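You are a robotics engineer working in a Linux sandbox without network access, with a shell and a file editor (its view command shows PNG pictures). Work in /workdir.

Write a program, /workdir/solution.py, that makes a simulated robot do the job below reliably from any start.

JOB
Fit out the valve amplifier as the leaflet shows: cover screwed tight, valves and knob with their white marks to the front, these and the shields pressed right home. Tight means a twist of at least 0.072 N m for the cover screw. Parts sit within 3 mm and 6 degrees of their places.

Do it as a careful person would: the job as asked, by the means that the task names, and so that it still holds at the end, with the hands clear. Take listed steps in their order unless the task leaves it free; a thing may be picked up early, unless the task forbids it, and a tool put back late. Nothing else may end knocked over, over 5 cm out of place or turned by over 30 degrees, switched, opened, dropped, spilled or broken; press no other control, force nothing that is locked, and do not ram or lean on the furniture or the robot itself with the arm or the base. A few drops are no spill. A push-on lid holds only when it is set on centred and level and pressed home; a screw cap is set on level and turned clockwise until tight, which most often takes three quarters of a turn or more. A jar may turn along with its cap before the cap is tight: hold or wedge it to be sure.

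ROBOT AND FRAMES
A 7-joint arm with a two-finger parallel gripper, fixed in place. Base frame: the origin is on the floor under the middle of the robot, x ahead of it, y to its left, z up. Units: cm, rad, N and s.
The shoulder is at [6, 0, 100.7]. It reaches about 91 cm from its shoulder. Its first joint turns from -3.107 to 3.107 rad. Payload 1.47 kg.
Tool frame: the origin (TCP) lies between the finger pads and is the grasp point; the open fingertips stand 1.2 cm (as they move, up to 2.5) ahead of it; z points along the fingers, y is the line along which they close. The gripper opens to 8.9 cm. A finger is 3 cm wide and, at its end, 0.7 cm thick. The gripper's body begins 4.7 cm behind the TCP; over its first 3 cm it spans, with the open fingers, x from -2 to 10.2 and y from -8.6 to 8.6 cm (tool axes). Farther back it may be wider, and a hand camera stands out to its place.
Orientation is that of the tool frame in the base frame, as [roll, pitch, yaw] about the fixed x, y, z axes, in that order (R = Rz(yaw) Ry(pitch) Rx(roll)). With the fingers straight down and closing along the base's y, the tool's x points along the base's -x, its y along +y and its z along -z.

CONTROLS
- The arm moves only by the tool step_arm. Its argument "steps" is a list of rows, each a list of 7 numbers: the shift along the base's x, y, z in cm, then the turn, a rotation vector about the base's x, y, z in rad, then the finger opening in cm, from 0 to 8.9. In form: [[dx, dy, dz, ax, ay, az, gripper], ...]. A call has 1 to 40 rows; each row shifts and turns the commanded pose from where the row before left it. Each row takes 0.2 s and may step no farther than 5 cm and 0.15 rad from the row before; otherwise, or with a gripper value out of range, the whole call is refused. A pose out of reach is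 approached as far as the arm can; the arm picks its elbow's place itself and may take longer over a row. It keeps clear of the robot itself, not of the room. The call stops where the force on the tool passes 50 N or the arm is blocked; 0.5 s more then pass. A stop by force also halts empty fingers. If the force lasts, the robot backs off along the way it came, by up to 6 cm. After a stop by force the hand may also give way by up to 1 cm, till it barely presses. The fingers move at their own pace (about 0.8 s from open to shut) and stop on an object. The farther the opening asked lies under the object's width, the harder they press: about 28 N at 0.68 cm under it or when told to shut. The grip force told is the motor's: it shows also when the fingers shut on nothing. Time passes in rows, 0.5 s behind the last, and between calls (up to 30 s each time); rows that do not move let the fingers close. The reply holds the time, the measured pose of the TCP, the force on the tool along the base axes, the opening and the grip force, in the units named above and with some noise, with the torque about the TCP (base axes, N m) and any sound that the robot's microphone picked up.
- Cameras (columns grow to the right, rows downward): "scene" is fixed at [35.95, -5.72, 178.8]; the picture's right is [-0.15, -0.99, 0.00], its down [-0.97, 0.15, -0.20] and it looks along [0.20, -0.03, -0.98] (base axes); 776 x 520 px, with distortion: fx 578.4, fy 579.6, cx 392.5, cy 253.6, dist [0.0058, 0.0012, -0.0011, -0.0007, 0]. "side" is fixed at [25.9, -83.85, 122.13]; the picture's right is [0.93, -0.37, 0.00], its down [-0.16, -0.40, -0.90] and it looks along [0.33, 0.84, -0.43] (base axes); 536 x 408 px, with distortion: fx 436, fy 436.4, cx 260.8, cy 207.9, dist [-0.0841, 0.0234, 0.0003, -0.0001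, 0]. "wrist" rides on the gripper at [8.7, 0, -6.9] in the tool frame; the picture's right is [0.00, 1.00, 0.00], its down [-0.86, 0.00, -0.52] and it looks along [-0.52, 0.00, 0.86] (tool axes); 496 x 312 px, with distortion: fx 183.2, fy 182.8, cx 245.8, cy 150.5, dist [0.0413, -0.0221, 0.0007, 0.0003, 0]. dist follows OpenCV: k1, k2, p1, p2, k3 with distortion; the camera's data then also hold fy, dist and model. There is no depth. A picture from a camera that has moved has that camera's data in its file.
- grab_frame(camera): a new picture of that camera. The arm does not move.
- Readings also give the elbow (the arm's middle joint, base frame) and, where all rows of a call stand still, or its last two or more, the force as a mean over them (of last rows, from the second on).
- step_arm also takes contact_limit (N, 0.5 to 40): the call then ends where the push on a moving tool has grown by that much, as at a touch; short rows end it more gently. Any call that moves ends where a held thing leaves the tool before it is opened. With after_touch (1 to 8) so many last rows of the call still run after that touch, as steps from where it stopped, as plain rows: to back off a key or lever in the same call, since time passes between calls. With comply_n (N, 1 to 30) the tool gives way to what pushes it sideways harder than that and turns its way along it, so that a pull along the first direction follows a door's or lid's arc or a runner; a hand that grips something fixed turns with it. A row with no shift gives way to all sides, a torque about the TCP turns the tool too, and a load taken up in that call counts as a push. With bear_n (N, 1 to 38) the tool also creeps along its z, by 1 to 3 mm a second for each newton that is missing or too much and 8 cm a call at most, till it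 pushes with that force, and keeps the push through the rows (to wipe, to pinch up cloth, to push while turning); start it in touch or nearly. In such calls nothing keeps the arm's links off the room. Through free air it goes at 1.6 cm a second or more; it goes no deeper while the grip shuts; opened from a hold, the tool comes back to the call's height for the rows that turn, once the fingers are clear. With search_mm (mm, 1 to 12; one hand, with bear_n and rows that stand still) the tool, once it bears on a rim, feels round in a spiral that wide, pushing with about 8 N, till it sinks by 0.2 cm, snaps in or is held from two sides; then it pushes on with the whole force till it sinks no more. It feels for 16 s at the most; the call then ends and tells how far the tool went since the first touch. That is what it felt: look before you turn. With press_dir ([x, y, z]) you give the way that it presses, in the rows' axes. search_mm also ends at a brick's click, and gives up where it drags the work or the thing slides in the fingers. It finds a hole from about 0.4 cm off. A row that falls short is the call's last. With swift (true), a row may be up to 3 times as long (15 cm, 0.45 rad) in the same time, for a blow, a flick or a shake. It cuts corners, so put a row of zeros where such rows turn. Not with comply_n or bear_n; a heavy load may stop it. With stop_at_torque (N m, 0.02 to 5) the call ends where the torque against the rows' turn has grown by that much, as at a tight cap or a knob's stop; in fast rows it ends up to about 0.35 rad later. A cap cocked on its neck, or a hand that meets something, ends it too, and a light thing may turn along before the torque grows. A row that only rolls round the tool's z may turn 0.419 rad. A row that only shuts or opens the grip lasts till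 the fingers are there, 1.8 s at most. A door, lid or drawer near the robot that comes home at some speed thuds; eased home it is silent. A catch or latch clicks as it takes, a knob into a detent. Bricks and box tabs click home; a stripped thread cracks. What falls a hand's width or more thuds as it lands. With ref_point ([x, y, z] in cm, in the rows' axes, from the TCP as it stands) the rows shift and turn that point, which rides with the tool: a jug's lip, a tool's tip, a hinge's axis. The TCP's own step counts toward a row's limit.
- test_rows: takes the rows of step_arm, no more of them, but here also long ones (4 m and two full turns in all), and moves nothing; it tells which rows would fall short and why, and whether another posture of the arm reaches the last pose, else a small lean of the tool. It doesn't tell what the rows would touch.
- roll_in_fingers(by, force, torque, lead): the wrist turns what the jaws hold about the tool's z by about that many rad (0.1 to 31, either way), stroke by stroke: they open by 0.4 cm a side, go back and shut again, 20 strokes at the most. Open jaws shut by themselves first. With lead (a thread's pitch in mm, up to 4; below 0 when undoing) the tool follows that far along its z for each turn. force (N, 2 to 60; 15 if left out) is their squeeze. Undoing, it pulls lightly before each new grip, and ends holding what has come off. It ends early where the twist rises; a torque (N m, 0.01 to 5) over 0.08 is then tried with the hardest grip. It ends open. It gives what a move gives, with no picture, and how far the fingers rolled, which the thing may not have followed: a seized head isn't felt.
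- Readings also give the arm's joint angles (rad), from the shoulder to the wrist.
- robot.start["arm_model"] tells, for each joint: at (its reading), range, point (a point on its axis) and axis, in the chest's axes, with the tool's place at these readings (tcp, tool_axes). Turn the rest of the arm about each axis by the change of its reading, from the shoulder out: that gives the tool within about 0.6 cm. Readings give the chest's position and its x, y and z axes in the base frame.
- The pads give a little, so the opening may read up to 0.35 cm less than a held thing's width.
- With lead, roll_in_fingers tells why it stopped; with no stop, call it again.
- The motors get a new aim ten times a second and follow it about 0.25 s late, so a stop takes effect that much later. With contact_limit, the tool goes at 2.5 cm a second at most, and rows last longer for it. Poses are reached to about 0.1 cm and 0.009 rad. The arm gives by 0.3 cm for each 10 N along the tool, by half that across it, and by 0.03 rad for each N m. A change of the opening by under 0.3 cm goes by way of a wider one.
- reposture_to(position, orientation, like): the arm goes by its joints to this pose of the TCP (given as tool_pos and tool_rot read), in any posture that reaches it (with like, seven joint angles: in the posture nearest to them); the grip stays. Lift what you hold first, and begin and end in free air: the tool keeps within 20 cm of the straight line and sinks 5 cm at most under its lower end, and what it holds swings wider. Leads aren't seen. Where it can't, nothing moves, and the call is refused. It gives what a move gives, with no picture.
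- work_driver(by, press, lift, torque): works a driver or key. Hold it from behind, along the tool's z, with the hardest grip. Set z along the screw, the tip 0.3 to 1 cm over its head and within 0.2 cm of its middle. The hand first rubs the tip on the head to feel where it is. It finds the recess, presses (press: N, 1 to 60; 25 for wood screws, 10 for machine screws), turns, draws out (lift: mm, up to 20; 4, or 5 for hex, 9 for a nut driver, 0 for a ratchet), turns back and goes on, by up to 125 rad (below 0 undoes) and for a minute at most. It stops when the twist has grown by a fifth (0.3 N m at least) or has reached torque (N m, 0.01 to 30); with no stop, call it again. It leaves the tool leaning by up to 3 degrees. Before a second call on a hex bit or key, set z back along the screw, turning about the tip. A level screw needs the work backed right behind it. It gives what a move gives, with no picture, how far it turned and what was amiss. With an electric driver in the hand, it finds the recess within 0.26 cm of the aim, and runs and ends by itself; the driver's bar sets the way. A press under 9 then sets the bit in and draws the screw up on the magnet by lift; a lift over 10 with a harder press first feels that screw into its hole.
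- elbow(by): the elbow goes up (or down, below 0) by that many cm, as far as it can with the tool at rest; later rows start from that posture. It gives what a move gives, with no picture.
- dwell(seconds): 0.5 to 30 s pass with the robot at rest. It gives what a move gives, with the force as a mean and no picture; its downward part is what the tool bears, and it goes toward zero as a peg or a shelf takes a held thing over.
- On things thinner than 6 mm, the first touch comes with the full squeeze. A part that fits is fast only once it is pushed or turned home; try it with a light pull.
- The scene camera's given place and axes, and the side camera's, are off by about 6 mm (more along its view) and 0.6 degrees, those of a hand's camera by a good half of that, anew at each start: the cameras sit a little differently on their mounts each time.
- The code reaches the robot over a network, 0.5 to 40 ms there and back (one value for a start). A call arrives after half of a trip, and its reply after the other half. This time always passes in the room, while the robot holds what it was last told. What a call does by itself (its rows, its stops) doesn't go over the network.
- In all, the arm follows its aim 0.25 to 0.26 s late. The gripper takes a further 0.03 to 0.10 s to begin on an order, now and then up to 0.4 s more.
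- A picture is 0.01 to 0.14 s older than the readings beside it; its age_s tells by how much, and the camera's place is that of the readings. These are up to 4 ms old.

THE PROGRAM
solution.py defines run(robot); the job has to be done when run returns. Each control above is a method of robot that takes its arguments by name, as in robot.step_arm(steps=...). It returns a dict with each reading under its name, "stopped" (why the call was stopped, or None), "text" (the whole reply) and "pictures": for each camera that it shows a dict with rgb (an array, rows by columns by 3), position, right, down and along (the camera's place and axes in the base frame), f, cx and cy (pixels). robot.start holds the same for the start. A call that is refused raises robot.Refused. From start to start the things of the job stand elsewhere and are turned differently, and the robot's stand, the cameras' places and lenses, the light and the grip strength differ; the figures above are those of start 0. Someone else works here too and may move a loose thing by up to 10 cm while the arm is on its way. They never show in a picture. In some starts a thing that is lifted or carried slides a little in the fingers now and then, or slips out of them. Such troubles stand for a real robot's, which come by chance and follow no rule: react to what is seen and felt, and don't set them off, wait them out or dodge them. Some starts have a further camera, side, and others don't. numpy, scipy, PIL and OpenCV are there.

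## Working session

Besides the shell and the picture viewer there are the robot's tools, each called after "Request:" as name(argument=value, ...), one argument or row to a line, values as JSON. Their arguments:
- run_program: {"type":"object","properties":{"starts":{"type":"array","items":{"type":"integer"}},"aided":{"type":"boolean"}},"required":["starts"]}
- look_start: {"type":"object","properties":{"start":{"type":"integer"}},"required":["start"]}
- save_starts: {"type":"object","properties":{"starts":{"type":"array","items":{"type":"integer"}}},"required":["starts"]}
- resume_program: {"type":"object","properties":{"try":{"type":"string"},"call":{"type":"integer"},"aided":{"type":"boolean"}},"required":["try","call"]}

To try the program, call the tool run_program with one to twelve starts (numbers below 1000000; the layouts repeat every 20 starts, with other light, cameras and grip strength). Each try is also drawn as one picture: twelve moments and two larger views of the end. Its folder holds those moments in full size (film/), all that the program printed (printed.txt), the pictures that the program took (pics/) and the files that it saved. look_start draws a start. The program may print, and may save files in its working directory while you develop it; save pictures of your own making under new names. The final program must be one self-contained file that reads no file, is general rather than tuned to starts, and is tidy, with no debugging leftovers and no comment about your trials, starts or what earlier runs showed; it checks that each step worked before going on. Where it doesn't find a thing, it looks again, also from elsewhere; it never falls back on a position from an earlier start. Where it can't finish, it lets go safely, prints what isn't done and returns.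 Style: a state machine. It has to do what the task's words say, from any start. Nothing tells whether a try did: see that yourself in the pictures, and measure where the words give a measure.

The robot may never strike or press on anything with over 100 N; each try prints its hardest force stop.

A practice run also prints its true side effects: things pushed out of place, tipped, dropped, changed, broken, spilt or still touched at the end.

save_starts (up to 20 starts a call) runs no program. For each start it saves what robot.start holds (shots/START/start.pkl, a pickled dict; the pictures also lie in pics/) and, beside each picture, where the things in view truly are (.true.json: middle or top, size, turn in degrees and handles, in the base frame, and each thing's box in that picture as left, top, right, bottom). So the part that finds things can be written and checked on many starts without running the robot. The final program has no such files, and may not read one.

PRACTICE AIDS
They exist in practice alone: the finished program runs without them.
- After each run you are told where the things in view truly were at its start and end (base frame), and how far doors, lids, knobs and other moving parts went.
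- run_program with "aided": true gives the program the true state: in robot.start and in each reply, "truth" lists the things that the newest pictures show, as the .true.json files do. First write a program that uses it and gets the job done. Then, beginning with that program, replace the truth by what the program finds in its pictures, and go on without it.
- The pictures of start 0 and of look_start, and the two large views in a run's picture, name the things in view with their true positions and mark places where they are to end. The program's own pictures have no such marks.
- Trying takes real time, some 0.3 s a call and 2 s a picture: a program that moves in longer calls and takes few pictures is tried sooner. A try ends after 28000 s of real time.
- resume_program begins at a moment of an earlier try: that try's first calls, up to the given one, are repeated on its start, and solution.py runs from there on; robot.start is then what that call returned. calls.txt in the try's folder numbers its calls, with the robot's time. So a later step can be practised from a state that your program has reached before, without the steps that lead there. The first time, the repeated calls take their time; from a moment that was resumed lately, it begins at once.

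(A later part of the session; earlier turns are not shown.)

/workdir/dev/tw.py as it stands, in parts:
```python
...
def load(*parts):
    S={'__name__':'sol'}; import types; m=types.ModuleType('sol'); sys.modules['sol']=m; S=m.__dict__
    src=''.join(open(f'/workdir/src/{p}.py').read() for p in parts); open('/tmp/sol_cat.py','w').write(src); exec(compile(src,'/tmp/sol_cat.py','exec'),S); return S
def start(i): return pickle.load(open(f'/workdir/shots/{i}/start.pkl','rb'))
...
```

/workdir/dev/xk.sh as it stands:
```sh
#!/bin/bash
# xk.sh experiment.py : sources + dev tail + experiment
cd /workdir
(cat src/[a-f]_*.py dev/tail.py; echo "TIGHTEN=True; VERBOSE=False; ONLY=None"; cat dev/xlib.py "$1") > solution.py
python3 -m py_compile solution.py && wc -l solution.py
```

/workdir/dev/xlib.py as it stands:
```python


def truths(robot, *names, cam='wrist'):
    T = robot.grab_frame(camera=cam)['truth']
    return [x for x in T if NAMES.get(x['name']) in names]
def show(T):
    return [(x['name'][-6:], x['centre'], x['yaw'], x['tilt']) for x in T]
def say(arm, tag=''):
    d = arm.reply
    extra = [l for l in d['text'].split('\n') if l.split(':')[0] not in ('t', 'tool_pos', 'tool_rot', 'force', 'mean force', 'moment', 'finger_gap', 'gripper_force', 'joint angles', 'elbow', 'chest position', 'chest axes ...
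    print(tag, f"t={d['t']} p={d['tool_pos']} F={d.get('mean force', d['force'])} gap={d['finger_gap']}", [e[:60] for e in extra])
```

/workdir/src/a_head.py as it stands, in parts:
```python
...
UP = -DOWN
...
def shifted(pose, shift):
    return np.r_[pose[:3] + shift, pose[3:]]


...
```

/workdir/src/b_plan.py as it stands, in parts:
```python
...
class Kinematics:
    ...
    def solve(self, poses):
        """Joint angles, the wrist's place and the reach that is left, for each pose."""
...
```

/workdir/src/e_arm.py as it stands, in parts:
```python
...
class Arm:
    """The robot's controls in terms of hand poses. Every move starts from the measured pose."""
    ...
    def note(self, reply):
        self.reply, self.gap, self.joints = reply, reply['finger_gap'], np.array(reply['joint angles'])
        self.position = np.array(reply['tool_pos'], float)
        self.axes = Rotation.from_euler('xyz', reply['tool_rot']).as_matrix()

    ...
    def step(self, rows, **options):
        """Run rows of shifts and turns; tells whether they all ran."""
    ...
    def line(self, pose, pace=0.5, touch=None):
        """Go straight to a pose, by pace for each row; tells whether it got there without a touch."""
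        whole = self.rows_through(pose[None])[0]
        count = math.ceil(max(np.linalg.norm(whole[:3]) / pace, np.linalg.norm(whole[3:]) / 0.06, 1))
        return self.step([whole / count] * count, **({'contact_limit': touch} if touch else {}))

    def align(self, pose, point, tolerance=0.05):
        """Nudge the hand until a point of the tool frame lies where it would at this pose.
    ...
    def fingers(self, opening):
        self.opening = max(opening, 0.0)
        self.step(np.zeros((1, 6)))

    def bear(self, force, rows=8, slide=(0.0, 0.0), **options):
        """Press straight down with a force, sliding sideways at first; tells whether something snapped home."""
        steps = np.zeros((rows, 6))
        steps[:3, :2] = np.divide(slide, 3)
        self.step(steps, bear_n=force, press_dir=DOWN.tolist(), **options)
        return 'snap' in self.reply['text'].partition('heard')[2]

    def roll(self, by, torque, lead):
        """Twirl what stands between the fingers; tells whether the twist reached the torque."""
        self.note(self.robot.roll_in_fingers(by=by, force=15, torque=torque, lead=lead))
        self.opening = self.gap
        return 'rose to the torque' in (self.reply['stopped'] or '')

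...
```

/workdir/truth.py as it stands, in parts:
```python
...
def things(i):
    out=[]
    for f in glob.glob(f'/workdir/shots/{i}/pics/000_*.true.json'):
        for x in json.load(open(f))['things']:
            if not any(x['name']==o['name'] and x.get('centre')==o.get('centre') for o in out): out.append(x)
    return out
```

Request:
run_program(
  starts=[0,1,2,3,4,5,6,7],
  aided=true,
)

```text
start 0: the program ran to its end; ended at 734 s after 202 calls; force stops 0; side effects: none; picture: runs/025_start0/film.png
truly, at the start (base frame, cm): amplifier chassis middle [53.8, -8.0, 78.5], turned -90.0 degrees; transformer cover middle [52.6, -36.4, 75.6], turned -88.0 degrees; cover screw middle [62.6, -36.9, 75.6], turned 164.0 degrees; cover screw middle [61.6, -40.3, 75.6], turned 164.0 degrees; volume knob middle [52.9, -27.6, 73.9], turned -50.0 degrees; rectifier valve middle [65.8, 16.9, 79.5], turned -141.0 degrees; driver valve middle [53.3, 23.3, 78.6], turned 159.0 degrees; driver valve middle [57.8, 16.3, 78.6], turned -126.0 degrees; power valve middle [61.3, 23.8, 80.4], turned 144.0 degrees; power valve middle [69.3, 24.3, 80.4], turned -161.0 degrees; valve shield middle [44.2, -31.2, 77.1], turned 180.0 degrees; valve shield middle [45.7, -41.5, 77.1], turned 179.0 degrees; cross screwdriver middle [45.0, 36.0, 74.5], turned -90.0 degrees; electric cross screwdriver middle [62.7, 38.5, 88.9], turned -90.0 degrees; woofer screw middle [52.3, 33.1, 75.6], turned 180.0 degrees; woofer screw middle [52.3, 36.7, 75.6], turned 180.0 degrees
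truly, at the end (base frame, cm): amplifier chassis middle [53.8, -8.0, 78.5], turned -90.0 degrees; transformer cover middle [60.5, -8.1, 81.4], turned 90.0 degrees; cover screw middle [60.4, -4.1, 83.4], turned -66.0 degrees; cover screw middle [60.4, -11.9, 83.4], turned -106.0 degrees; volume knob middle [47.2, -8.0, 79.9], turned -86.0 degrees; rectifier valve middle [65.8, 16.9, 79.5], turned -141.0 degrees; driver valve middle [53.3, 23.3, 78.6], turned 159.0 degrees; driver valve middle [57.8, 16.3, 78.6], turned -126.0 degrees; power valve middle [61.3, 23.8, 80.4], turned 144.0 degrees; power valve middle [69.3, 24.3, 80.4], turned -161.0 degrees; valve shield middle [44.2, -31.2, 77.1], turned 180.0 degrees; valve shield middle [45.7, -41.5, 77.1], turned 179.0 degrees; cross screwdriver middle [45.0, 36.0, 74.5], turned -90.0 degrees; woofer screw middle [52.3, 33.1, 75.6], turned 180.0 degrees; woofer screw middle [52.3, 36.7, 75.6], turned 180.0 degrees; electric cross screwdriver middle [62.7, 38.5, 88.9], turned -90.0 degrees
truly, parts that move: way bar (green end pushed in: it drives in; red: o slides from -5 (shut) to 5 (open) mm: 5 at the start, 5 to 5 on the way, 5 at the end; electric cross screwdriver shaft turns from 0 (shut) to 360 (open) degrees: -0 at the start, -0 to -0 on the way, -0 at the end
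locate: no rectifier is found
locate: no rectifier is found
locate: no rectifier is found
locate: no rectifier is found
locate: no rectifier is found
locate: no rectifier is found
Not done: fit the rectifier, fit the right driver valve, fit the left driver valve, fit the right shield, fit the left shield, fit

start 1: the program ran to its end; ended at 1016 s after 343 calls; force stops 2, the hardest at 50 N; side effects: none; picture: runs/025_start1/film.png
truly, at the start (base frame, cm): amplifier chassis middle [43.8, 2.0, 78.5], turned -90.0 degrees; transformer cover middle [45.4, -25.3, 75.6], turned -81.0 degrees; cover screw middle [55.7, -26.3, 75.6], turned -175.0 degrees; cover screw middle [56.1, -29.9, 75.6], turned -175.0 degrees; volume knob middle [55.1, -17.1, 73.9], turned -27.0 degrees; rectifier valve middle [50.3, 23.2, 79.5], turned -147.0 degrees; driver valve middle [38.5, 30.7, 78.6], turned 153.0 degrees; driver valve middle [42.3, 23.4, 78.6], turned -132.0 degrees; power valve middle [46.5, 30.5, 80.4], turned 138.0 degrees; power valve middle [54.5, 30.2, 80.4], turned -167.0 degrees; valve shield middle [35.5, -17.4, 77.1], turned 31.0 degrees; valve shield middle [37.1, -24.8, 77.1], turned 152.0 degrees; valve rack middle [46.4, 26.9, 74.3], turned -92.0 degrees; cross screwdriver middle [61.3, 9.8, 74.5], turned -86.0 degrees
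truly, at the end (base frame, cm): amplifier chassis middle [43.8, 2.0, 78.5], turned -90.0 degrees; transformer cover middle [50.4, 2.1, 81.4], turned -90.0 degrees; volume knob middle [37.2, 2.0, 79.9], turned -92.0 degrees; rectifier valve middle [43.6, 2.0, 82.8], turned -180.0 degrees; driver valve middle [37.8, 8.8, 81.8], turned -180.0 degrees; driver valve middle [37.8, -4.8, 81.8], turned -180.0 degrees; power valve middle [43.5, -9.8, 83.7], turned -180.0 degrees; power valve middle [43.4, 13.7, 83.7], turned -180.0 degrees; valve shield middle [37.8, 8.8, 82.9], turned 120.0 degrees; valve shield middle [37.8, -4.8, 82.9], turned -160.0 degrees; valve rack middle [46.4, 26.9, 74.3], turned -92.0 degrees; woofer screw middle [42.3, 43.1, 75.6], turned 180.0 degrees; cross screwdriver middle [35.0, 46.0, 74.5], turned -90.0 degrees; electric cross screwdriver middle [52.7, 48.5, 88.9], turned -90.0 degrees; woofer screw middle [42.3, 46.7, 75.6], turned -180.0 degrees; way bar (green end pushed in: it drives in; red: o middle [52.2, 48.5, 83.8], slid to 0.5 (shut -0.5, open 0.5)
truly, parts that move: way bar (green end pushed in: it drives in; red: o slides from -5 (shut) to 5 (open) mm: 5 at the start, 5 to 5 on the way, 5 at the end; electric cross screwdriver shaft turns from 0 (shut) to 360 (open) degrees: -0 at the start, -0 to -0 on the way, -0 at the end
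press_home: the rectifier does not go home
carry: the arm was stopped on its way: stopped in row 2: the force on the tool passed its limit at 50 N (the readings are from aft
press_home: the rectifier does not go home
press_home: the left shield does not go home
The amplifier is fitted out.

start 2: the program ran to its end; ended at 738 s after 408 calls; force stops 0; side effects: none; picture: runs/025_start2/film.png
truly, at the start (base frame, cm): amplifier chassis middle [63.8, 7.0, 78.5], turned -90.0 degrees; transformer cover middle [65.7, -20.1, 75.6], turned -88.0 degrees; cover screw middle [74.9, -19.0, 75.6], turned -180.0 degrees; cover screw middle [74.9, -22.6, 75.6], turned -180.0 degrees; volume knob middle [82.0, -7.8, 73.9], turned -10.0 degrees; rectifier valve middle [67.1, 27.9, 79.5], turned -137.0 degrees; driver valve middle [54.2, 33.4, 78.6], turned 163.0 degrees; driver valve middle [59.1, 26.9, 78.6], turned -122.0 degrees; power valve middle [62.1, 34.5, 80.4], turned 148.0 degrees; power valve middle [70.0, 35.6, 80.4], turned -157.0 degrees; valve shield middle [56.0, -14.8, 77.1], turned 48.0 degrees; valve shield middle [54.3, -25.4, 77.1], turned -154.0 degrees; electric cross screwdriver middle [83.5, -17.8, 88.9], turned -86.0 degrees
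truly, at the end (base frame, cm): amplifier chassis middle [63.8, 7.0, 78.5], turned -90.0 degrees; transformer cover middle [70.4, 7.0, 81.4], turned -89.0 degrees; cover screw middle [70.4, 10.9, 83.9], turned -126.0 degrees; cover screw middle [70.4, 3.1, 83.4], turned 177.0 degrees; volume knob middle [82.0, -7.8, 73.9], turned -10.0 degrees; rectifier valve middle [67.1, 27.9, 79.5], turned -137.0 degrees; driver valve middle [54.2, 33.4, 78.6], turned 163.0 degrees; driver valve middle [59.1, 26.9, 78.6], turned -122.0 degrees; power valve middle [62.1, 34.5, 80.4], turned 148.0 degrees; power valve middle [70.0, 35.6, 80.4], turned -157.0 degrees; valve shield middle [56.0, -14.8, 77.1], turned 48.0 degrees; valve shield middle [54.3, -25.4, 77.1], turned -154.0 degrees; foil bag middle [3.6, -33.9, 75.3], turned -153.0 degrees
truly, parts that move: way bar (green end pushed in: it drives in; red: o slides from -5 (shut) to 5 (open) mm: 5 at the start, 5 to 5 on the way, 5 at the end; electric cross screwdriver shaft turns from 0 (shut) to 360 (open) degrees: -0 at the start, -0 to -0 on the way, -0 at the end
tighten: the right screw does not get tight
tighten: the right screw does not get tight
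tighten: the right screw does not get tight
tighten: the right screw does not get tight
tighten: the right screw does not get tight
tighten: the right screw does not get tight
Not done: tighten the right screw, tighten the left screw, fit the knob, fit the rectifier, fit the right driver valve, fit the le

start 3: the program ran to its end; ended at 770 s after 310 calls; force stops 0; side effects: none; picture: runs/025_start3/film.png
truly, at the start (base frame, cm): amplifier chassis middle [53.8, -3.0, 78.5], turned -90.0 degrees; transformer cover middle [53.9, -26.8, 75.6], turned -83.0 degrees; cover screw middle [62.2, -30.3, 75.6], turned -143.0 degrees; cover screw middle [64.4, -33.2, 75.6], turned -143.0 degrees; volume knob middle [65.4, -23.4, 73.9], turned -55.0 degrees; rectifier valve middle [69.3, 20.9, 79.5], turned -128.0 degrees; driver valve middle [55.7, 24.4, 78.6], turned 172.0 degrees; driver valve middle [61.6, 18.6, 78.6], turned -113.0 degrees; power valve middle [63.4, 26.7, 80.4], turned 157.0 degrees; power valve middle [71.0, 29.0, 80.4], turned -148.0 degrees; valve shield middle [43.3, -25.2, 77.1], turned -178.0 degrees; valve shield middle [47.5, -37.1, 77.1], turned -165.0 degrees; electric cross screwdriver middle [73.3, -24.4, 88.9], turned -102.0 degrees; way bar (green end pushed in: it drives in; red: o middle [72.9, -24.3, 83.8], slid to 0.5 (shut -0.5, open 0.5); electric cross screwdriver shaft middle [73.4, -24.4, 78.5], turned to -0.0 degrees (shut 0.0, open 360.0); cover screw block middle [63.3, -31.8, 74.2], turned -53.0 degrees
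truly, at the end (base frame, cm): amplifier chassis middle [53.8, -3.0, 78.5], turned -90.0 degrees; transformer cover middle [60.3, -3.1, 81.4], turned 90.0 degrees; cover screw middle [60.4, 0.9, 83.9], turned 120.0 degrees; cover screw middle [60.4, -6.9, 83.4], turned 88.0 degrees; volume knob middle [65.4, -23.4, 73.9], turned -55.0 degrees; rectifier valve middle [69.3, 20.9, 79.5], turned -128.0 degrees; driver valve middle [55.7, 24.4, 78.6], turned 172.0 degrees; driver valve middle [61.6, 18.6, 78.6], turned -113.0 degrees; power valve middle [63.4, 26.7, 80.4], turned 157.0 degrees; power valve middle [71.0, 29.0, 80.4], turned -148.0 degrees; valve shield middle [43.3, -25.2, 77.1], turned -178.0 degrees; valve shield middle [47.5, -37.1, 77.1], turned -165.0 degrees
truly, parts that move: way bar (green end pushed in: it drives in; red: o slides from -5 (shut) to 5 (open) mm: 5 at the start, 5 to 5 on the way, 5 at the end; electric cross screwdriver shaft turns from 0 (shut) to 360 (open) degrees: -0 at the start, -0 to -0 on the way, -0 at the end
tighten: the right screw does not get tight
tighten: the right screw does not get tight
tighten: the right screw does not get tight
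tighten: the right screw does not get tight
tighten: the right screw does not get tight
tighten: the right screw does not get tight
Not done: tighten the right screw, tighten the left screw, fit the knob, fit the rectifier, fit the right driver valve, fit the le

start 4: the program ran to its end; ended at 813 s after 189 calls; force stops 2, the hardest at 54 N; side effects: triode knob is still touched; picture: runs/025_start4/film.png
truly, at the start (base frame, cm): amplifier chassis middle [58.8, -8.0, 78.5], turned -90.0 degrees; transformer cover middle [59.8, -32.1, 75.6], turned -100.0 degrees; cover screw middle [70.2, -38.6, 75.6], turned -171.0 degrees; cover screw middle [70.8, -42.2, 75.6], turned -171.0 degrees; volume knob middle [69.3, -26.8, 73.9], turned -95.0 degrees; rectifier valve middle [63.7, 14.5, 79.5], turned -145.0 degrees; driver valve middle [51.6, 21.6, 78.6], turned 155.0 degrees; driver valve middle [55.7, 14.4, 78.6], turned -130.0 degrees; power valve middle [59.6, 21.6, 80.4], turned 140.0 degrees; power valve middle [67.6, 21.7, 80.4], turned -165.0 degrees; valve shield middle [52.0, -30.0, 77.1], turned -5.0 degrees; valve shield middle [50.8, -42.1, 77.1], turned 171.0 degrees; electric cross screwdriver middle [79.5, -32.9, 88.9], turned -73.0 degrees; way bar (green end pushed in: it drives in; red: o middle [79.1, -33.0, 83.8], slid to 0.5 (shut -0.5, open 0.5)
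truly, at the end (base frame, cm): amplifier chassis middle [56.9, -3.8, 78.5], turned -44.0 degrees; transformer cover middle [61.7, 0.8, 81.5], turned -38.0 degrees; cover screw middle [57.9, 4.3, 83.5], turned 160.0 degrees; volume knob middle [21.1, -26.1, 103.1], turned 40.0 degrees; rectifier valve middle [63.6, 15.4, 79.5], turned -148.0 degrees; driver valve middle [52.3, 23.6, 78.6], turned 150.0 degrees; driver valve middle [55.7, 16.1, 78.6], turned -134.0 degrees; power valve middle [60.1, 22.8, 80.4], turned 138.0 degrees; power valve middle [68.1, 22.3, 80.4], turned -169.0 degrees; valve shield middle [52.0, -30.0, 77.1], turned -5.0 degrees; valve shield middle [50.8, -42.1, 77.1], turned 171.0 degrees
truly, parts that move: way bar (green end pushed in: it drives in; red: o slides from -5 (shut) to 5 (open) mm: 5 at the start, 5 to 5 on the way, 5 at the end; electric cross screwdriver shaft turns from 0 (shut) to 360 (open) degrees: -0 at the start, -0 to -0 on the way, -0 at the end
press_home: the knob does not go home
press_home: the knob does not go home
press_home: the knob does not go home
press_home: the knob does not go home
press_home: the knob does not go home
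press_home: the knob does not go home
Not done: fit the knob, fit the rectifier, fit the right driver valve, fit the left driver valve, fit the right shield, fit the le

start 5: the program ran to its end; ended at 754 s after 163 calls; force stops 0; side effects: none; picture: runs/025_start5/film.png
truly, at the start (base frame, cm): amplifier chassis middle [53.8, -3.0, 78.5], turned -90.0 degrees; transformer cover middle [53.1, -28.0, 75.6], turned -96.0 degrees; cover screw middle [64.7, -29.8, 75.6], turned 171.0 degrees; cover screw middle [64.1, -33.4, 75.6], turned 171.0 degrees; volume knob middle [73.3, -17.8, 73.9], turned 21.0 degrees; rectifier valve middle [63.1, 19.9, 79.5], turned -144.0 degrees; driver valve middle [51.0, 26.8, 78.6], turned 156.0 degrees; driver valve middle [55.1, 19.7, 78.6], turned -129.0 degrees; power valve middle [59.0, 27.0, 80.4], turned 141.0 degrees; power valve middle [67.0, 27.1, 80.4], turned -164.0 degrees; valve shield middle [44.0, -24.0, 77.1], turned 176.0 degrees; valve shield middle [45.4, -31.5, 77.1], turned -159.0 degrees; electric cross screwdriver middle [62.7, 43.5, 88.9], turned -90.0 degrees; woofer screw middle [52.3, 38.1, 75.6], turned 180.0 degrees; way bar (green end pushed in: it drives in; red: o middle [62.2, 43.5, 83.8], slid to 0.5 (shut -0.5, open 0.5); woofer screw middle [52.3, 41.7, 75.6], turned -180.0 degrees
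truly, at the end (base frame, cm): amplifier chassis middle [53.8, -3.0, 78.5], turned -90.0 degrees; transformer cover middle [60.4, -3.1, 81.4], turned 89.0 degrees; cover screw middle [60.4, 0.9, 83.4], turned 180.0 degrees; cover screw middle [60.4, -6.9, 83.4], turned 67.0 degrees; volume knob middle [49.3, 0.7, 79.7], turned 114.0 degrees; rectifier valve middle [63.1, 19.9, 79.5], turned -144.0 degrees; driver valve middle [51.0, 26.8, 78.6], turned 156.0 degrees; driver valve middle [55.1, 19.7, 78.6], turned -129.0 degrees; power valve middle [59.0, 27.0, 80.4], turned 141.0 degrees; power valve middle [67.0, 27.1, 80.4], turned -164.0 degrees; valve shield middle [44.0, -24.0, 77.1], turned 176.0 degrees; valve shield middle [45.4, -31.5, 77.1], turned -159.0 degrees
truly, parts that move: way bar (green end pushed in: it drives in; red: o slides from -5 (shut) to 5 (open) mm: 5 at the start, 5 to 5 on the way, 5 at the end; electric cross screwdriver shaft turns from 0 (shut) to 360 (open) degrees: -0 at the start, -0 to -0 on the way, -0 at the end
press_home: the knob does not go home
press_home: the knob does not go home
press_home: the knob does not go home
carry: the arm was stopped on its way: stopped in row 2: the held thing left the tool; the commanded pose is now the measured one
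carry: the knob is not in the fingers
locate: no knob is found
Not done: fit the knob, fit the rectifier, fit the right driver valve, fit the left driver valve, fit the right shield, fit the le

start 6: the program ran to its end; ended at 942 s after 243 calls; force stops 0; side effects: none; picture: runs/025_start6/film.png
truly, at the start (base frame, cm): amplifier chassis middle [43.8, -13.0, 78.5], turned -90.0 degrees; transformer cover middle [45.8, -41.2, 75.6], turned -89.0 degrees; cover screw middle [58.2, -42.0, 75.6], turned -163.0 degrees; cover screw middle [59.2, -45.4, 75.6], turned -163.0 degrees; volume knob middle [48.2, -31.8, 73.9], turned -14.0 degrees; rectifier valve middle [55.8, 9.2, 79.5], turned -146.0 degrees; driver valve middle [44.0, 16.7, 78.6], turned 154.0 degrees; driver valve middle [47.8, 9.4, 78.6], turned -131.0 degrees; power valve middle [51.9, 16.5, 80.4], turned 139.0 degrees; power valve middle [59.9, 16.2, 80.4], turned -166.0 degrees; valve shield middle [37.6, -32.9, 77.1], turned -167.0 degrees; valve shield middle [35.2, -44.7, 77.1], turned 155.0 degrees; electric cross screwdriver middle [52.7, 33.5, 88.9], turned -90.0 degrees; way bar (green end pushed in: it drives in; red: o middle [52.2, 33.5, 83.8], slid to 0.5 (shut -0.5, open 0.5); woofer screw middle [42.3, 28.1, 75.6], turned 180.0 degrees; valve rack middle [51.9, 12.9, 74.3], turned -91.0 degrees
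truly, at the end (base frame, cm): amplifier chassis middle [43.8, -13.0, 78.5], turned -90.0 degrees; transformer cover middle [50.5, -12.9, 81.4], turned 90.0 degrees; cover screw middle [50.4, -16.9, 83.4], turned -125.0 degrees; cover screw middle [50.4, -9.1, 83.4], turned -42.0 degrees; volume knob middle [37.2, -13.0, 79.9], turned -81.0 degrees; rectifier valve middle [55.8, 9.2, 79.5], turned -146.0 degrees; driver valve middle [44.0, 16.7, 78.6], turned 154.0 degrees; driver valve middle [47.8, 9.4, 78.6], turned -131.0 degrees; power valve middle [51.9, 16.5, 80.4], turned 139.0 degrees; power valve middle [59.9, 16.2, 80.4], turned -166.0 degrees; valve shield middle [37.6, -32.9, 77.1], turned -167.0 degrees; valve shield middle [35.2, -44.7, 77.1], turned 155.0 degrees; electric cross screwdriver middle [52.7, 33.5, 88.9], turned -90.0 degrees; woofer screw middle [42.3, 28.1, 75.6], turned 180.0 degrees; way bar (green end pushed in: it drives in; red: o middle [52.2, 33.5, 83.8], slid to 0.5 (shut -0.5, open 0.5); woofer screw middle [42.3, 31.7, 75.6], turned 180.0 degrees
truly, parts that move: way bar (green end pushed in: it drives in; red: o slides from -5 (shut) to 5 (open) mm: 5 at the start, 5 to 5 on the way, 5 at the end; electric cross screwdriver shaft turns from 0 (shut) to 360 (open) degrees: -0 at the start, -0 to -0 on the way, -0 at the end
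tighten: the left screw does not get tight
locate: no rectifier is found
locate: no rectifier is found
locate: no rectifier is found
locate: no rectifier is found
locate: no rectifier is found
locate: no rectifier is found
Not done: fit the rectifier, fit the right driver valve, fit the left driver valve, fit the right shield, fit the left shield, fit

start 7: the program ran to its end; ended at 762 s after 199 calls; force stops 0; side effects: none; picture: runs/025_start7/film.png
truly, at the start (base frame, cm): amplifier chassis middle [65.7, -2.4, 78.5], turned -80.0 degrees; transformer cover middle [65.5, -32.1, 75.6], turned -107.0 degrees; cover screw middle [73.7, -29.8, 75.6], turned -176.0 degrees; cover screw middle [73.9, -33.4, 75.6], turned -176.0 degrees; volume knob middle [66.2, -22.7, 73.9], turned -55.0 degrees; rectifier valve middle [69.4, 18.7, 79.5], turned -147.0 degrees; driver valve middle [57.6, 26.2, 78.6], turned 153.0 degrees; driver valve middle [61.4, 18.9, 78.6], turned -132.0 degrees; power valve middle [65.6, 26.0, 80.4], turned 138.0 degrees; power valve middle [73.6, 25.7, 80.4], turned -167.0 degrees; valve shield middle [56.5, -26.0, 77.1], turned 180.0 degrees; valve shield middle [55.9, -33.5, 77.1], turned 152.0 degrees; cross screwdriver middle [55.0, 41.0, 74.5], turned -90.0 degrees; woofer screw middle [62.3, 38.1, 75.6], turned 180.0 degrees; woofer screw middle [62.3, 41.7, 75.6], turned 180.0 degrees; woofer screw block middle [62.3, 43.5, 74.2], turned -90.0 degrees
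truly, at the end (base frame, cm): amplifier chassis middle [65.7, -2.4, 78.5], turned -80.0 degrees; transformer cover middle [72.1, -1.3, 81.4], turned 100.0 degrees; cover screw middle [72.9, -5.1, 83.4], turned -109.0 degrees; cover screw middle [71.5, 2.6, 83.4], turned 177.0 degrees; volume knob middle [59.2, -3.6, 79.9], turned -73.0 degrees; rectifier valve middle [69.4, 18.7, 79.5], turned -147.0 degrees; driver valve middle [57.6, 26.2, 78.6], turned 153.0 degrees; driver valve middle [61.4, 18.9, 78.6], turned -132.0 degrees; power valve middle [65.6, 26.0, 80.4], turned 138.0 degrees; power valve middle [73.6, 25.7, 80.4], turned -167.0 degrees; valve shield middle [56.5, -26.0, 77.1], turned 180.0 degrees; valve shield middle [55.9, -33.5, 77.1], turned 152.0 degrees
truly, parts that move: way bar (green end pushed in: it drives in; red: o slides from -5 (shut) to 5 (open) mm: 5 at the start, 5 to 5 on the way, 5 at the end; electric cross screwdriver shaft turns from 0 (shut) to 360 (open) degrees: -0 at the start, -0 to -0 on the way, -0 at the end
locate: no rectifier is found
locate: no rectifier is found
locate: no rectifier is found
locate: no rectifier is found
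locate: no rectifier is found
locate: no rectifier is found
Not done: fit the rectifier, fit the right driver valve, fit the left driver valve, fit the right shield, fit the left shield, fit
```

```bash
cd /workdir; for i in 0 1 2 3; do echo "== $i"; awk '/tighten right screw/{f=1} /next knob/{f=0} f' runs/025_start$i/trace.txt | head -13 | sed -e "s/'force': 15, //; s/roll_in_fingers/roll/; s/gf=[0-9.]* //" | cut -c1-260; done
```

```text
== 0
#79 t=142.3 tighten right screw
      #82 roll {'by': 28.0, 'torque': 0.1, 'lead': 0.8} t=205.5 p=[60.31, -11.92, 86.71] F=[-0.15, -0.08, -0.1] gap=1.45 J3=-0.744 ['fingers rolled: 19.024', 'strokes: 7']
      #85 roll {'by': 16.0, 'torque': 0.1, 'lead': 0.02} t=273.2 p=[60.39, -11.93, 86.59] F=[0.14, -0.38, -0.41] gap=1.55 J3=-1.496 ['fingers rolled: 9.076', 'strokes: 9']
      #93 roll {'by': 16.0, 'torque': 0.1, 'lead': 0.02} t=339.8 p=[60.39, -11.92, 86.55] F=[0.09, 0.05, -0.21] gap=1.48 J3=-0.44 ['fingers rolled: 9.547', 'strokes: 7', 'stopped: the twist at the wrist rose to the torque asked for']
   RESULT screw [ 60.34 -12.    82.82] s=0.00 err [-0.06 -0.1   0.42] yaw 105.5 tilt 0
   RESULT cover [60.37 -8.1  78.72] s=0.00 err [-0.13 -0.   -0.08] yaw -0.5 tilt 0
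#95 t=340.9 next left screw
#95 t=340.9 tighten left screw
      #100 roll {'by': 28.0, 'torque': 0.1, 'lead': 0.8} t=405.8 p=[60.47, -4.13, 86.63] F=[-0.21, 0.2, -0.05] gap=1.48 J3=-0.756 ['fingers rolled: 19.024', 'strokes: 7']
      #108 roll {'by': 16.0, 'torque': 0.1, 'lead': 0.02} t=479.8 p=[60.45, -4.14, 86.54] F=[0.13, 0.12, 0.02] gap=1.55 J3=-0.257 ['fingers rolled: 16.005', 'strokes: 7']
      #115 roll {'by': 16.0, 'torque': 0.1, 'lead': 0.02} t=511.1 p=[60.33, -4.12, 86.54] F=[0.23, 0.04, -0.4] gap=1.47 J3=-0.145 ['fingers rolled: 3.473', 'strokes: 4', 'stopped: the twist at the wrist rose to the torque asked for']
   RESULT screw [60.41 -4.2  82.82] s=0.00 err [ 0.01 -0.1   0.42] yaw 65.5 tilt 0
   RESULT cover [60.37 -8.1  78.72] s=0.00 err [-0.13 -0.   -0.08] yaw -0.5 tilt 0
== 1
#85 t=149.4 tighten right screw
      #91 roll {'by': 28.0, 'torque': 0.1, 'lead': 0.8} t=215.4 p=[50.42, -1.91, 86.72] F=[0.0, 0.1, 0.02] gap=1.49 J3=-0.119 ['fingers rolled: 18.326', 'strokes: 7']
      #97 roll {'by': 16.0, 'torque': 0.1, 'lead': 0.02} t=286.5 p=[50.39, -1.92, 86.54] F=[0.07, -0.04, 0.14] gap=1.44 J3=-0.014 ['fingers rolled: 16.005', 'strokes: 7']
      #107 roll {'by': 16.0, 'torque': 0.1, 'lead': 0.02} t=321.7 p=[50.41, -1.89, 86.53] F=[-0.11, -0.13, 0.28] gap=1.46 J3=-0.052 ['fingers rolled: 4.398', 'strokes: 4', 'stopped: the twist at the wrist rose to the torque asked for']
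   RESULT screw [50.37 -1.94 82.9 ] s=0.00 err [-0.03 -0.04  0.5 ] yaw 172.1 tilt 0
   RESULT cover [50.37  1.96 78.8 ] s=0.00 err [-0.03 -0.14 -0.  ] yaw 0.1 tilt 0
#109 t=322.8 next left screw
#109 t=322.8 tighten left screw
      #116 roll {'by': 28.0, 'torque': 0.1, 'lead': 0.8} t=390.5 p=[50.42, 5.93, 86.64] F=[-0.1, -0.07, 0.13] gap=1.46 J3=-0.028 ['fingers rolled: 18.326', 'strokes: 7']
      #121 roll {'by': 16.0, 'torque': 0.1, 'lead': 0.02} t=463.0 p=[50.37, 5.86, 86.57] F=[-0.06, -0.07, 0.25] gap=1.46 J3=-0.01 ['fingers rolled: 14.8', 'strokes: 8']
      #126 roll {'by': 16.0, 'torque': 0.1, 'lead': 0.02} t=536.0 p=[50.45, 5.9, 86.53] F=[0.08, 0.12, -0.14] gap=1.46 J3=0.063 ['fingers rolled: 10.193', 'strokes: 8', 'stopped: the twist at the wrist rose to the torque asked for']
   RESULT screw [50.36  5.86 82.9 ] s=0.00 err [-0.04 -0.04  0.5 ] yaw -134.9 tilt 0
   RESULT cover [50.37  1.96 78.8 ] s=0.00 err [-0.03 -0.14 -0.  ] yaw 0.1 tilt 0
== 2
#84 t=135.2 tighten right screw
      #89 roll {'by': 28.0, 'torque': 0.1, 'lead': 0.8} t=200.2 p=[70.47, 3.04, 86.69] F=[-0.17, 0.02, 0.04] gap=1.48 J3=-0.49 ['fingers rolled: 18.675', 'strokes: 7']
      #92 roll {'by': 16.0, 'torque': 0.1, 'lead': 0.02} t=270.4 p=[70.43, 3.09, 86.55] F=[-0.17, 0.33, -0.02] gap=1.48 J3=0.012 ['fingers rolled: 16.005', 'strokes: 7']
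      #98 roll {'by': 16.0, 'torque': 0.1, 'lead': 0.02} t=342.4 p=[70.31, 3.12, 86.55] F=[0.15, -0.14, 0.1] gap=1.48 J3=-0.047 ['fingers rolled: 16.005', 'strokes: 7']
      #108 roll {'by': 16.0, 'torque': 0.1, 'lead': 0.02} t=419.9 p=[70.42, 3.04, 86.52] F=[0.2, 0.04, -0.05] gap=1.48 J3=0.26 ['fingers rolled: 10.42', 'strokes: 8', 'stopped: it turns too hard, or the strokes slip, at about 0.09 N m']
tighten: the right screw does not get tight
#108 t=419.9 recover right screw
#110 t=422.4 next right screw
#110 t=422.4 tighten right screw
      #114 roll {'by': 28.0, 'torque': 0.1, 'lead': 0.8} t=430.5 p=[70.36, 2.87, 86.93] F=[0.0, 0.16, -0.09] gap=0.0 J3=0.033 ['fingers rolled: 0.0', 'strokes: 0', 'stopped: the jaws are shut, and hold nothing']
      #134 roll {'by': 16.0, 'torque': 0.1, 'lead': 0.02} t=448.1 p=[70.43, 2.92, 86.83] F=[-0.19, -0.07, -0.11] gap=0.0 J3=0.031 ['fingers rolled: 0.0', 'strokes: 0', 'stopped: the jaws are shut, and hold nothing']
      #151 roll {'by': 16.0, 'torque': 0.1, 'lead': 0.02} t=463.5 p=[70.36, 2.86, 86.82] F=[-0.14, -0.1, 0.09] gap=0.0 J3=0.031 ['fingers rolled: 0.0', 'strokes: 0', 'stopped: the jaws are shut, and hold nothing']
      #166 roll {'by': 16.0, 'torque': 0.1, 'lead': 0.02} t=477.5 p=[70.42, 2.91, 86.9] F=[0.04, 0.03, 0.32] gap=0.0 J3=0.031 ['fingers rolled: 0.0', 'strokes: 0', 'stopped: the jaws are shut, and hold nothing']
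== 3
#85 t=144.1 tighten right screw
      #89 roll {'by': 28.0, 'torque': 0.1, 'lead': 0.8} t=208.3 p=[60.35, -6.94, 86.78] F=[-0.13, -0.1, -0.01] gap=1.46 J3=-0.738 ['fingers rolled: 19.024', 'strokes: 7']
      #98 roll {'by': 16.0, 'torque': 0.1, 'lead': 0.02} t=283.6 p=[60.41, -6.92, 86.54] F=[-0.09, 0.0, 0.31] gap=1.56 J3=-0.778 ['fingers rolled: 15.882', 'strokes: 8']
      #108 roll {'by': 16.0, 'torque': 0.1, 'lead': 0.02} t=366.7 p=[60.38, -6.9, 86.52] F=[0.03, 0.0, -0.01] gap=1.46 J3=-0.342 ['fingers rolled: 10.647', 'strokes: 10']
      #113 roll {'by': 16.0, 'torque': 0.1, 'lead': 0.02} t=437.9 p=[60.42, -6.96, 86.54] F=[-0.2, -0.03, 0.47] gap=1.46 J3=-0.436 ['fingers rolled: 16.005', 'strokes: 7']
tighten: the right screw does not get tight
#113 t=437.9 recover right screw
#115 t=440.8 next right screw
#115 t=440.8 tighten right screw
      #122 roll {'by': 28.0, 'torque': 0.1, 'lead': 0.8} t=451.7 p=[60.31, -7.08, 86.99] F=[-0.21, 0.04, 0.04] gap=0.0 J3=-0.206 ['fingers rolled: 0.0', 'strokes: 0', 'stopped: the jaws are shut, and hold nothing']
      #128 roll {'by': 16.0, 'torque': 0.1, 'lead': 0.02} t=459.2 p=[60.33, -7.01, 86.83] F=[0.07, -0.03, 0.19] gap=0.0 J3=-0.204 ['fingers rolled: 0.0', 'strokes: 0', 'stopped: the jaws are shut, and hold nothing']
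      #145 roll {'by': 16.0, 'torque': 0.1, 'lead': 0.02} t=474.6 p=[60.35, -6.99, 86.92] F=[0.03, 0.21, 0.08] gap=0.0 J3=-0.202 ['fingers rolled: 0.0', 'strokes: 0', 'stopped: the jaws are shut, and hold nothing']
      #159 roll {'by': 16.0, 'torque': 0.1, 'lead': 0.02} t=487.9 p=[60.31, -7.06, 86.84] F=[0.06, 0.37, 1.3] gap=0.0 J3=-0.202 ['fingers rolled: 0.0', 'strokes: 0', 'stopped: the jaws are shut, and hold nothing']
```

```bash
cd /workdir; for i in 0 1 2 3 4 5 6 7; do grep -o "gf=2[0-9.]*" runs/025_start$i/trace.txt | cut -c4- | sort -n | awk '{a[NR]=$1} END{printf "%s ", a[int((NR+1)/2)]}'; done; echo
cat > dev/x3.py <<'EOF'
def run(robot):
    arm = Arm(robot); arm.opening = 1.8
    c = np.array([60.40, -6.90, 84.0]); tip = np.array([0, 0, 2.5])
    def yaw_of():
        s = min(truths(robot, 'screw'), key=lambda x: math.dist(x['centre'], c)); return s['yaw'], s['centre']
    y0 = 0.6
    at = lambda h, y=y0: np.r_[c + UP * (h + 2.5), y, 0.0]
    arm.line(shifted(arm.pose, UP * 1.0))
    arm.line(at(1.0), pace=1); print(arm.joints, yaw_of())
    for mode, val in (('h', 0.2), ('h', 0.1), ('h', 0.03), ('b', 1.0), ('b', 2.0), ('b', 4.0), ('open', 2.0), ('open', 4.0)):
        arm.fingers(1.8); arm.line(at(0.6), pace=1); arm.line(at(0.2)); arm.align(at(val if mode == 'h' else 0.1), tip, 0.035)
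        if mode != 'h': arm.bear(val, rows=8)
        z0 = arm.position[2]; f0 = arm.reply.get('mean force')
        if mode != 'open': arm.fingers(0.0)
        say(arm, f'{mode} {val} z0={z0} {f0}')
        out = []
        for k in range(8):
            kw = {} if mode == 'h' else dict(bear_n=val, press_dir=[0, 0, -1])
            arm.step([[0, 0, 0, 0, 0, -0.06]] * 3, **kw)
            d = arm.reply; out.append((d['moment'][2], d['force'][2], d['finger_gap'], d['tool_pos'][2]))
        out = np.array(out)
        print('   M', out[:, 0], 'Fz', out[:, 1].round(1), '\n   gap', out[:, 2], 'z', out[:, 3], yaw_of())
EOF
dev/xk.sh dev/x3.py
```

```text
24.9 25.1 20.0 20.0 23.7 22.9 24.5 25.1 
1600 solution.py
```

Request:
resume_program(
  try="025_start3",
  call=113,
  aided=true,
)

```text
start 3: the program ran to its end; ended at 611 s after 135 calls; force stops 0; side effects: triode cover is still touched; picture: runs/026_start3/film.png
truly, at the start (base frame, cm): amplifier chassis middle [53.8, -3.0, 78.5], turned -90.0 degrees; transformer cover middle [53.9, -26.8, 75.6], turned -83.0 degrees; cover screw middle [62.2, -30.3, 75.6], turned -143.0 degrees; cover screw middle [64.4, -33.2, 75.6], turned -143.0 degrees; volume knob middle [65.4, -23.4, 73.9], turned -55.0 degrees; rectifier valve middle [69.3, 20.9, 79.5], turned -128.0 degrees; driver valve middle [55.7, 24.4, 78.6], turned 172.0 degrees; driver valve middle [61.6, 18.6, 78.6], turned -113.0 degrees; power valve middle [63.4, 26.7, 80.4], turned 157.0 degrees; power valve middle [71.0, 29.0, 80.4], turned -148.0 degrees; valve shield middle [43.3, -25.2, 77.1], turned -178.0 degrees; valve shield middle [47.5, -37.1, 77.1], turned -165.0 degrees; electric cross screwdriver middle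 [73.3, -24.4, 88.9], turned -102.0 degrees; way bar (green end pushed in: it drives in; red: o middle [72.9, -24.3, 83.8], slid to 0.5 (shut -0.5, open 0.5); electric cross screwdriver shaft middle [73.4, -24.4, 78.5], turned to -0.0 degrees (shut 0.0, open 360.0); cover screw block middle [63.3, -31.8, 74.2], turned -53.0 degrees
truly, at the end (base frame, cm): amplifier chassis middle [53.8, -3.0, 78.5], turned -90.0 degrees; transformer cover middle [60.3, -3.1, 81.4], turned 90.0 degrees; cover screw middle [60.4, 0.9, 83.9], turned 120.0 degrees; cover screw middle [60.4, -6.9, 83.4], turned 85.0 degrees; volume knob middle [65.4, -23.4, 73.9], turned -55.0 degrees; rectifier valve middle [69.3, 20.9, 79.5], turned -128.0 degrees; driver valve middle [55.7, 24.4, 78.6], turned 172.0 degrees; driver valve middle [61.6, 18.6, 78.6], turned -113.0 degrees; power valve middle [63.4, 26.7, 80.4], turned 157.0 degrees; power valve middle [71.0, 29.0, 80.4], turned -148.0 degrees; valve shield middle [43.3, -25.2, 77.1], turned -178.0 degrees; valve shield middle [47.5, -37.1, 77.1], turned -165.0 degrees; cross screwdriver middle [72.3, -3.3, 74.5], turned -108.0 degrees; way bar (green end pushed in: it drives in; red: o middle [72.9, -24.3, 83.8], slid to 0.5 (shut -0.5, open 0.5); electric cross screwdriver middle [73.3, -24.4, 88.9], turned -102.0 degrees; electric cross screwdriver shaft middle [73.4, -24.4, 78.5], turned to -0.0 degrees (shut 0.0, open 360.0)
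truly, parts that move: way bar (green end pushed in: it drives in; red: o slides from -5 (shut) to 5 (open) mm: 5 at the start, 5 to 5 on the way, 5 at the end; electric cross screwdriver shaft turns from 0 (shut) to 360 (open) degrees: -0 at the start, -0 to -0 on the way, -0 at the end
] F=[-0.38, 0.02, 1.8] gap=0.01 []
   M [-0.01 -0.03  0.01  0.02 -0.02  0.    0.01  0.  ] Fz [1.  0.  0.  0.  0.4 1.8 0.9 0.3] 
   gap [0.01 0.01 0.01 0.01 0.01 0.01 0.01 0.01] z [86.84 86.84 86.84 86.83 86.85 86.82 86.83 86.83] (92.0, [60.4, -6.9, 83.4])
h 0.1 z0=86.6 None t=469.8 p=[60.43, -6.9, 86.6] F=[-0.01, -0.59, 0.13] gap=0.89 []
   M [ 0.03 -0.01  0.    0.   -0.01  0.02  0.02  0.05] Fz [ 0.1  0.4  0.1 -0.2 -0.3 -0.6 -2.1  0.1] 
   gap [0.89 0.89 0.89 0.89 0.89 0.89 0.89 0.89] z [86.59 86.58 86.59 86.59 86.59 86.58 86.58 86.59] (91.0, [60.4, -6.9, 83.4])
h 0.03 z0=86.52 None t=496.6 p=[60.29, -6.97, 86.49] F=[1.02, -2.09, 2.07] gap=0.89 []
   M [ 0.01 -0.03  0.01  0.04 -0.01  0.02  0.02 -0.04] Fz [ 3.3  0.9  0.4  0.5  0.4  0.3  0.  -0.4] 
   gap [0.89 0.89 0.89 0.89 0.89 0.89 0.89 0.89] z [86.49 86.49 86.52 86.52 86.52 86.52 86.52 86.49] (91.0, [60.4, -6.9, 83.4])
b 1.0 z0=86.54 [0.33, -0.02, 0.57] t=517.2 p=[60.42, -6.9, 86.53] F=[0.03, -0.52, 1.96] gap=0.89 []
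   M [0.02 0.04 0.02 0.03 0.04 0.04 0.08 0.05] Fz [0.2 1.6 1.6 3.  2.6 0.5 2.3 0.7] 
   gap [0.89 0.89 0.89 0.89 0.89 0.89 0.89 0.89] z [86.53 86.52 86.5  86.49 86.49 86.49 86.5  86.5 ] (90.0, [60.4, -6.9, 83.4])
b 2.0 z0=86.5 [-0.52, 0.15, 1.89] t=539.6 p=[60.37, -6.96, 86.48] F=[-0.37, -0.33, 2.44] gap=0.87 []
   M [-0.01  0.06 -0.02  0.01  0.03  0.    0.04  0.02] Fz [ 2.2  2.8  3.1  0.8  3.1 -0.1  2.3  0.7] 
   gap [0.87 0.87 0.87 0.87 0.87 0.87 0.87 0.87] z [86.48 86.5  86.51 86.5  86.5  86.5  86.51 86.51] (87.0, [60.4, -6.9, 83.4])
b 4.0 z0=86.52 [-0.54, 0.63, 3.67] t=564.9 p=[60.43, -6.88, 86.51] F=[-0.8, 0.51, 3.34] gap=0.87 []
   M [ 0.01  0.05  0.04  0.06 -0.01 -0.02  0.02  0.05] Fz [4.  4.4 3.6 4.3 3.6 4.6 2.8 2.9] 
   gap [0.87 0.87 0.87 0.87 0.87 0.87 0.87 0.87] z [86.51 86.5  86.5  86.49 86.49 86.49 86.49 86.49] (85.0, [60.4, -6.9, 83.4])
open 2.0 z0=86.52 [-0.37, -0.08, 1.75] t=583.4 p=[60.38, -6.86, 86.52] F=[-0.37, -0.08, 1.75] gap=1.76 []
   M [ 0.    0.   -0.01 -0.01 -0.03 -0.03  0.01  0.01] Fz [3.2 3.1 2.  2.5 1.9 2.8 0.6 2.1] 
   gap [1.76 1.76 1.76 1.76 1.76 1.76 1.76 1.76] z [86.52 86.52 86.52 86.52 86.52 86.52 86.52 86.52] (85.0, [60.4, -6.9, 83.4])
open 4.0 z0=86.53 [-1.56, 0.09, 3.62] t=602.3 p=[60.4, -6.93, 86.53] F=[-1.56, 0.09, 3.62] gap=1.78 []
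   M [ 0.01  0.02 -0.02  0.05  0.02  0.04  0.    0.05] Fz [4.4 2.9 4.7 3.4 4.2 2.7 3.6 3.8] 
   gap [1.77 1.77 1.77 1.77 1.77 1.77 1.77 1.77] z [86.51 86.5  86.49 86.51 86.51 86.53 86.52 86.53] (85.0, [60.4, -6.9, 83.4])
```

```bash
cd /workdir; export OMP_NUM_THREADS=1; cat > dev/t_drv.py <<'EOF'
import sys; sys.path.insert(0,'dev')
from tw import *
import numpy as np, math
S=load('a_head','b_plan')
for i in range(20):
    st=start(i); kin=S['Kinematics'](st)
    X=[]
    for j in (i,i+20,i+40):
        for x in things(j):
            if 'centre' in x and not any(o['name']==x['name'] and math.dist(o['centre'],x['centre'])<2 for o in X): X.append(x)
    ch=[x for x in X if x['name']=='amplifier chassis'][0]
    out=f"{i:2d} ch {ch['centre'][:2]} {ch['yaw']:.0f} "
    cy=math.radians(ch['yaw']+90); sp=[]
    for v in (-3.9,3.9):
        p=np.array(ch['centre'])+S['rot_z'](cy)@[6.6,v,0]
        az=math.atan2(p[1],p[0]-6)
        sp.append(kin.solve(np.array([[p[0],p[1],103.5,az,0]]))[2][0])
    out+=f"screw spare {min(sp):.1f} | "
    for x in X:
        if x['name']=='electric cross screwdriver':
            p=x['centre']; az=math.atan2(p[1],p[0]-6)
            s=[kin.solve(np.array([[p[0],p[1],z,az,0]]))[2][0] for z in (93,101)]
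            out+=f"el {p[:2]} yaw {x['yaw']:.0f} r={math.hypot(p[0]-6,p[1]):.0f} spare {s[0]:.1f} {s[1]:.1f} | "
    print(out)
print(kin.upper,kin.fore,kin.hand,kin.offset)
for x in things(3):
    if 'screwdriver' in x['name'] or 'way bar' in x['name']: print(x)
EOF
python3 dev/t_drv.py
cat > dev/x4.py <<'EOF'
def run(robot):
    arm = Arm(robot); arm.opening = 1.8
    c = np.array([60.40, -6.90, 84.0]); tip = np.array([0, 0, 2.5])
    def yaw_of():
        s = min(truths(robot, 'screw'), key=lambda x: math.dist(x['centre'], c)); return s['yaw']
    y0 = 0.6
    at = lambda h, y=y0: np.r_[c + UP * (h + 2.5), y, 0.0]
    arm.line(shifted(arm.pose, UP * 1.0))
    arm.line(at(1.0), pace=1); print(yaw_of())
    for force, torque in ((20, 0.06), (30, 0.08), (60, 0.1), (60, 0.12), (60, 0.15)):
        arm.fingers(1.8); arm.line(at(0.6), pace=1); arm.line(at(0.2)); arm.align(at(0.05), tip, 0.035)
        arm.note(robot.roll_in_fingers(by=3.0, force=force, torque=torque, lead=0.02))
        print(force, torque, arm.reply['tool_pos'], arm.reply['fingers rolled'], arm.reply['strokes'], arm.reply['stopped'], yaw_of())
EOF
dev/xk.sh dev/x4.py
```

```text
 0 ch [53.8, -8.0] -90 screw spare 9.5 | el [62.7, 38.5] yaw -90 r=69 spare 1.6 -1.0 | 
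 1 ch [43.8, 2.0] -90 screw spare 18.6 | el [52.7, 48.5] yaw -90 r=67 spare 2.8 0.1 | el [64.0, -27.0] yaw -91 r=64 spare 6.0 3.2 | 
 2 ch [63.8, 7.0] -90 screw spare 1.0 | el [83.5, -17.8] yaw -86 r=80 spare -9.0 -11.2 | 
 3 ch [53.8, -3.0] -90 screw spare 10.2 | el [73.3, -24.4] yaw -102 r=72 spare -1.3 -3.8 | el [62.7, 43.5] yaw -90 r=71 spare -1.2 -3.7 | 
 4 ch [58.8, -8.0] -90 screw spare 5.2 | el [79.5, -32.9] yaw -73 r=81 spare -10.0 -12.2 | 
 5 ch [53.8, -3.0] -90 screw spare 10.2 | el [62.7, 43.5] yaw -90 r=71 spare -1.2 -3.7 | el [72.7, -26.6] yaw -87 r=72 spare -1.6 -4.0 | 
 6 ch [43.8, -13.0] -90 screw spare 16.4 | el [52.7, 33.5] yaw -90 r=57 spare 12.2 9.1 | el [62.0, -31.7] yaw -77 r=64 spare 5.7 2.9 | 
 7 ch [65.7, -2.4] -80 screw spare -0.6 | el [72.7, 43.5] yaw -90 r=80 spare -9.1 -11.4 | 
 8 ch [63.8, -3.0] -90 screw spare 1.5 | el [81.6, -23.5] yaw -99 r=79 spare -8.7 -10.9 | el [72.7, 43.5] yaw -90 r=80 spare -9.1 -11.4 | 
 9 ch [60.1, -6.9] -87 screw spare 4.1 | el [67.7, 38.5] yaw -90 r=73 spare -2.4 -4.9 | el [81.3, -35.6] yaw -101 r=83 spare -12.7 -14.8 | 
10 ch [63.8, -8.0] -90 screw spare 0.8 | el [72.7, 38.5] yaw -90 r=77 spare -6.6 -8.9 | 
11 ch [60.4, 1.2] 90 screw spare 15.9 | el [67.7, 48.5] yaw -90 r=78 spare -8.0 -10.3 | 
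12 ch [58.8, -8.0] -90 screw spare 5.2 | el [78.1, -37.8] yaw -92 r=81 spare -10.9 -13.0 | 
13 ch [32.4, -29.6] -135 screw spare 17.1 | el [27.0, -64.2] yaw -130 r=68 spare 2.5 -0.1 | 
14 ch [53.8, -8.0] -90 screw spare 9.5 | el [62.7, 38.5] yaw -90 r=69 spare 1.6 -1.0 | 
15 ch [48.8, -3.0] -90 screw spare 14.4 | el [57.7, 43.5] yaw -90 r=68 spare 2.5 -0.1 | el [68.3, -32.4] yaw -105 r=70 spare -0.0 -2.6 | 
16 ch [58.8, 2.0] -90 screw spare 6.0 | 
17 ch [63.8, -3.0] -90 screw spare 1.5 | 
18 ch [58.8, 2.0] -90 screw spare 6.0 | el [67.7, 48.5] yaw -90 r=78 spare -8.0 -10.3 | 
19 ch [48.8, 2.0] -90 screw spare 14.6 | el [57.7, 48.5] yaw -90 r=71 spare -0.6 -3.2 | 
29.769597364106357 35.12387928484392 24.682135118220334 7.589612324692887
{'name': 'electric cross screwdriver', 'centre': [73.3, -24.4, 88.9], 'size': [4.2, 4.2, 13.4], 'yaw': -102.0, 'tilt': 0, 'foot_top_z': [82.2, 95.6], 'box': [185, 203, 214, 261]}
{'name': 'way bar (green end pushed in: it drives in; red: o', 'centre': [72.9, -24.3, 83.8], 'moves': 'slides', 'axis': [-0.98, 0.2, -0.01], 'now': 0.5, 'shut_open': [-0.5, 0.5]}
{'name': 'electric cross screwdriver shaft', 'centre': [73.4, -24.4, 78.5], 'moves': 'turns', 'axis': [-0.01, 0.0, 1.0], 'pivot': [73.4, -24.4, 73.6], 'now': -0.0, 'shut_open': [0.0, 360.0]}
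1591 solution.py
```

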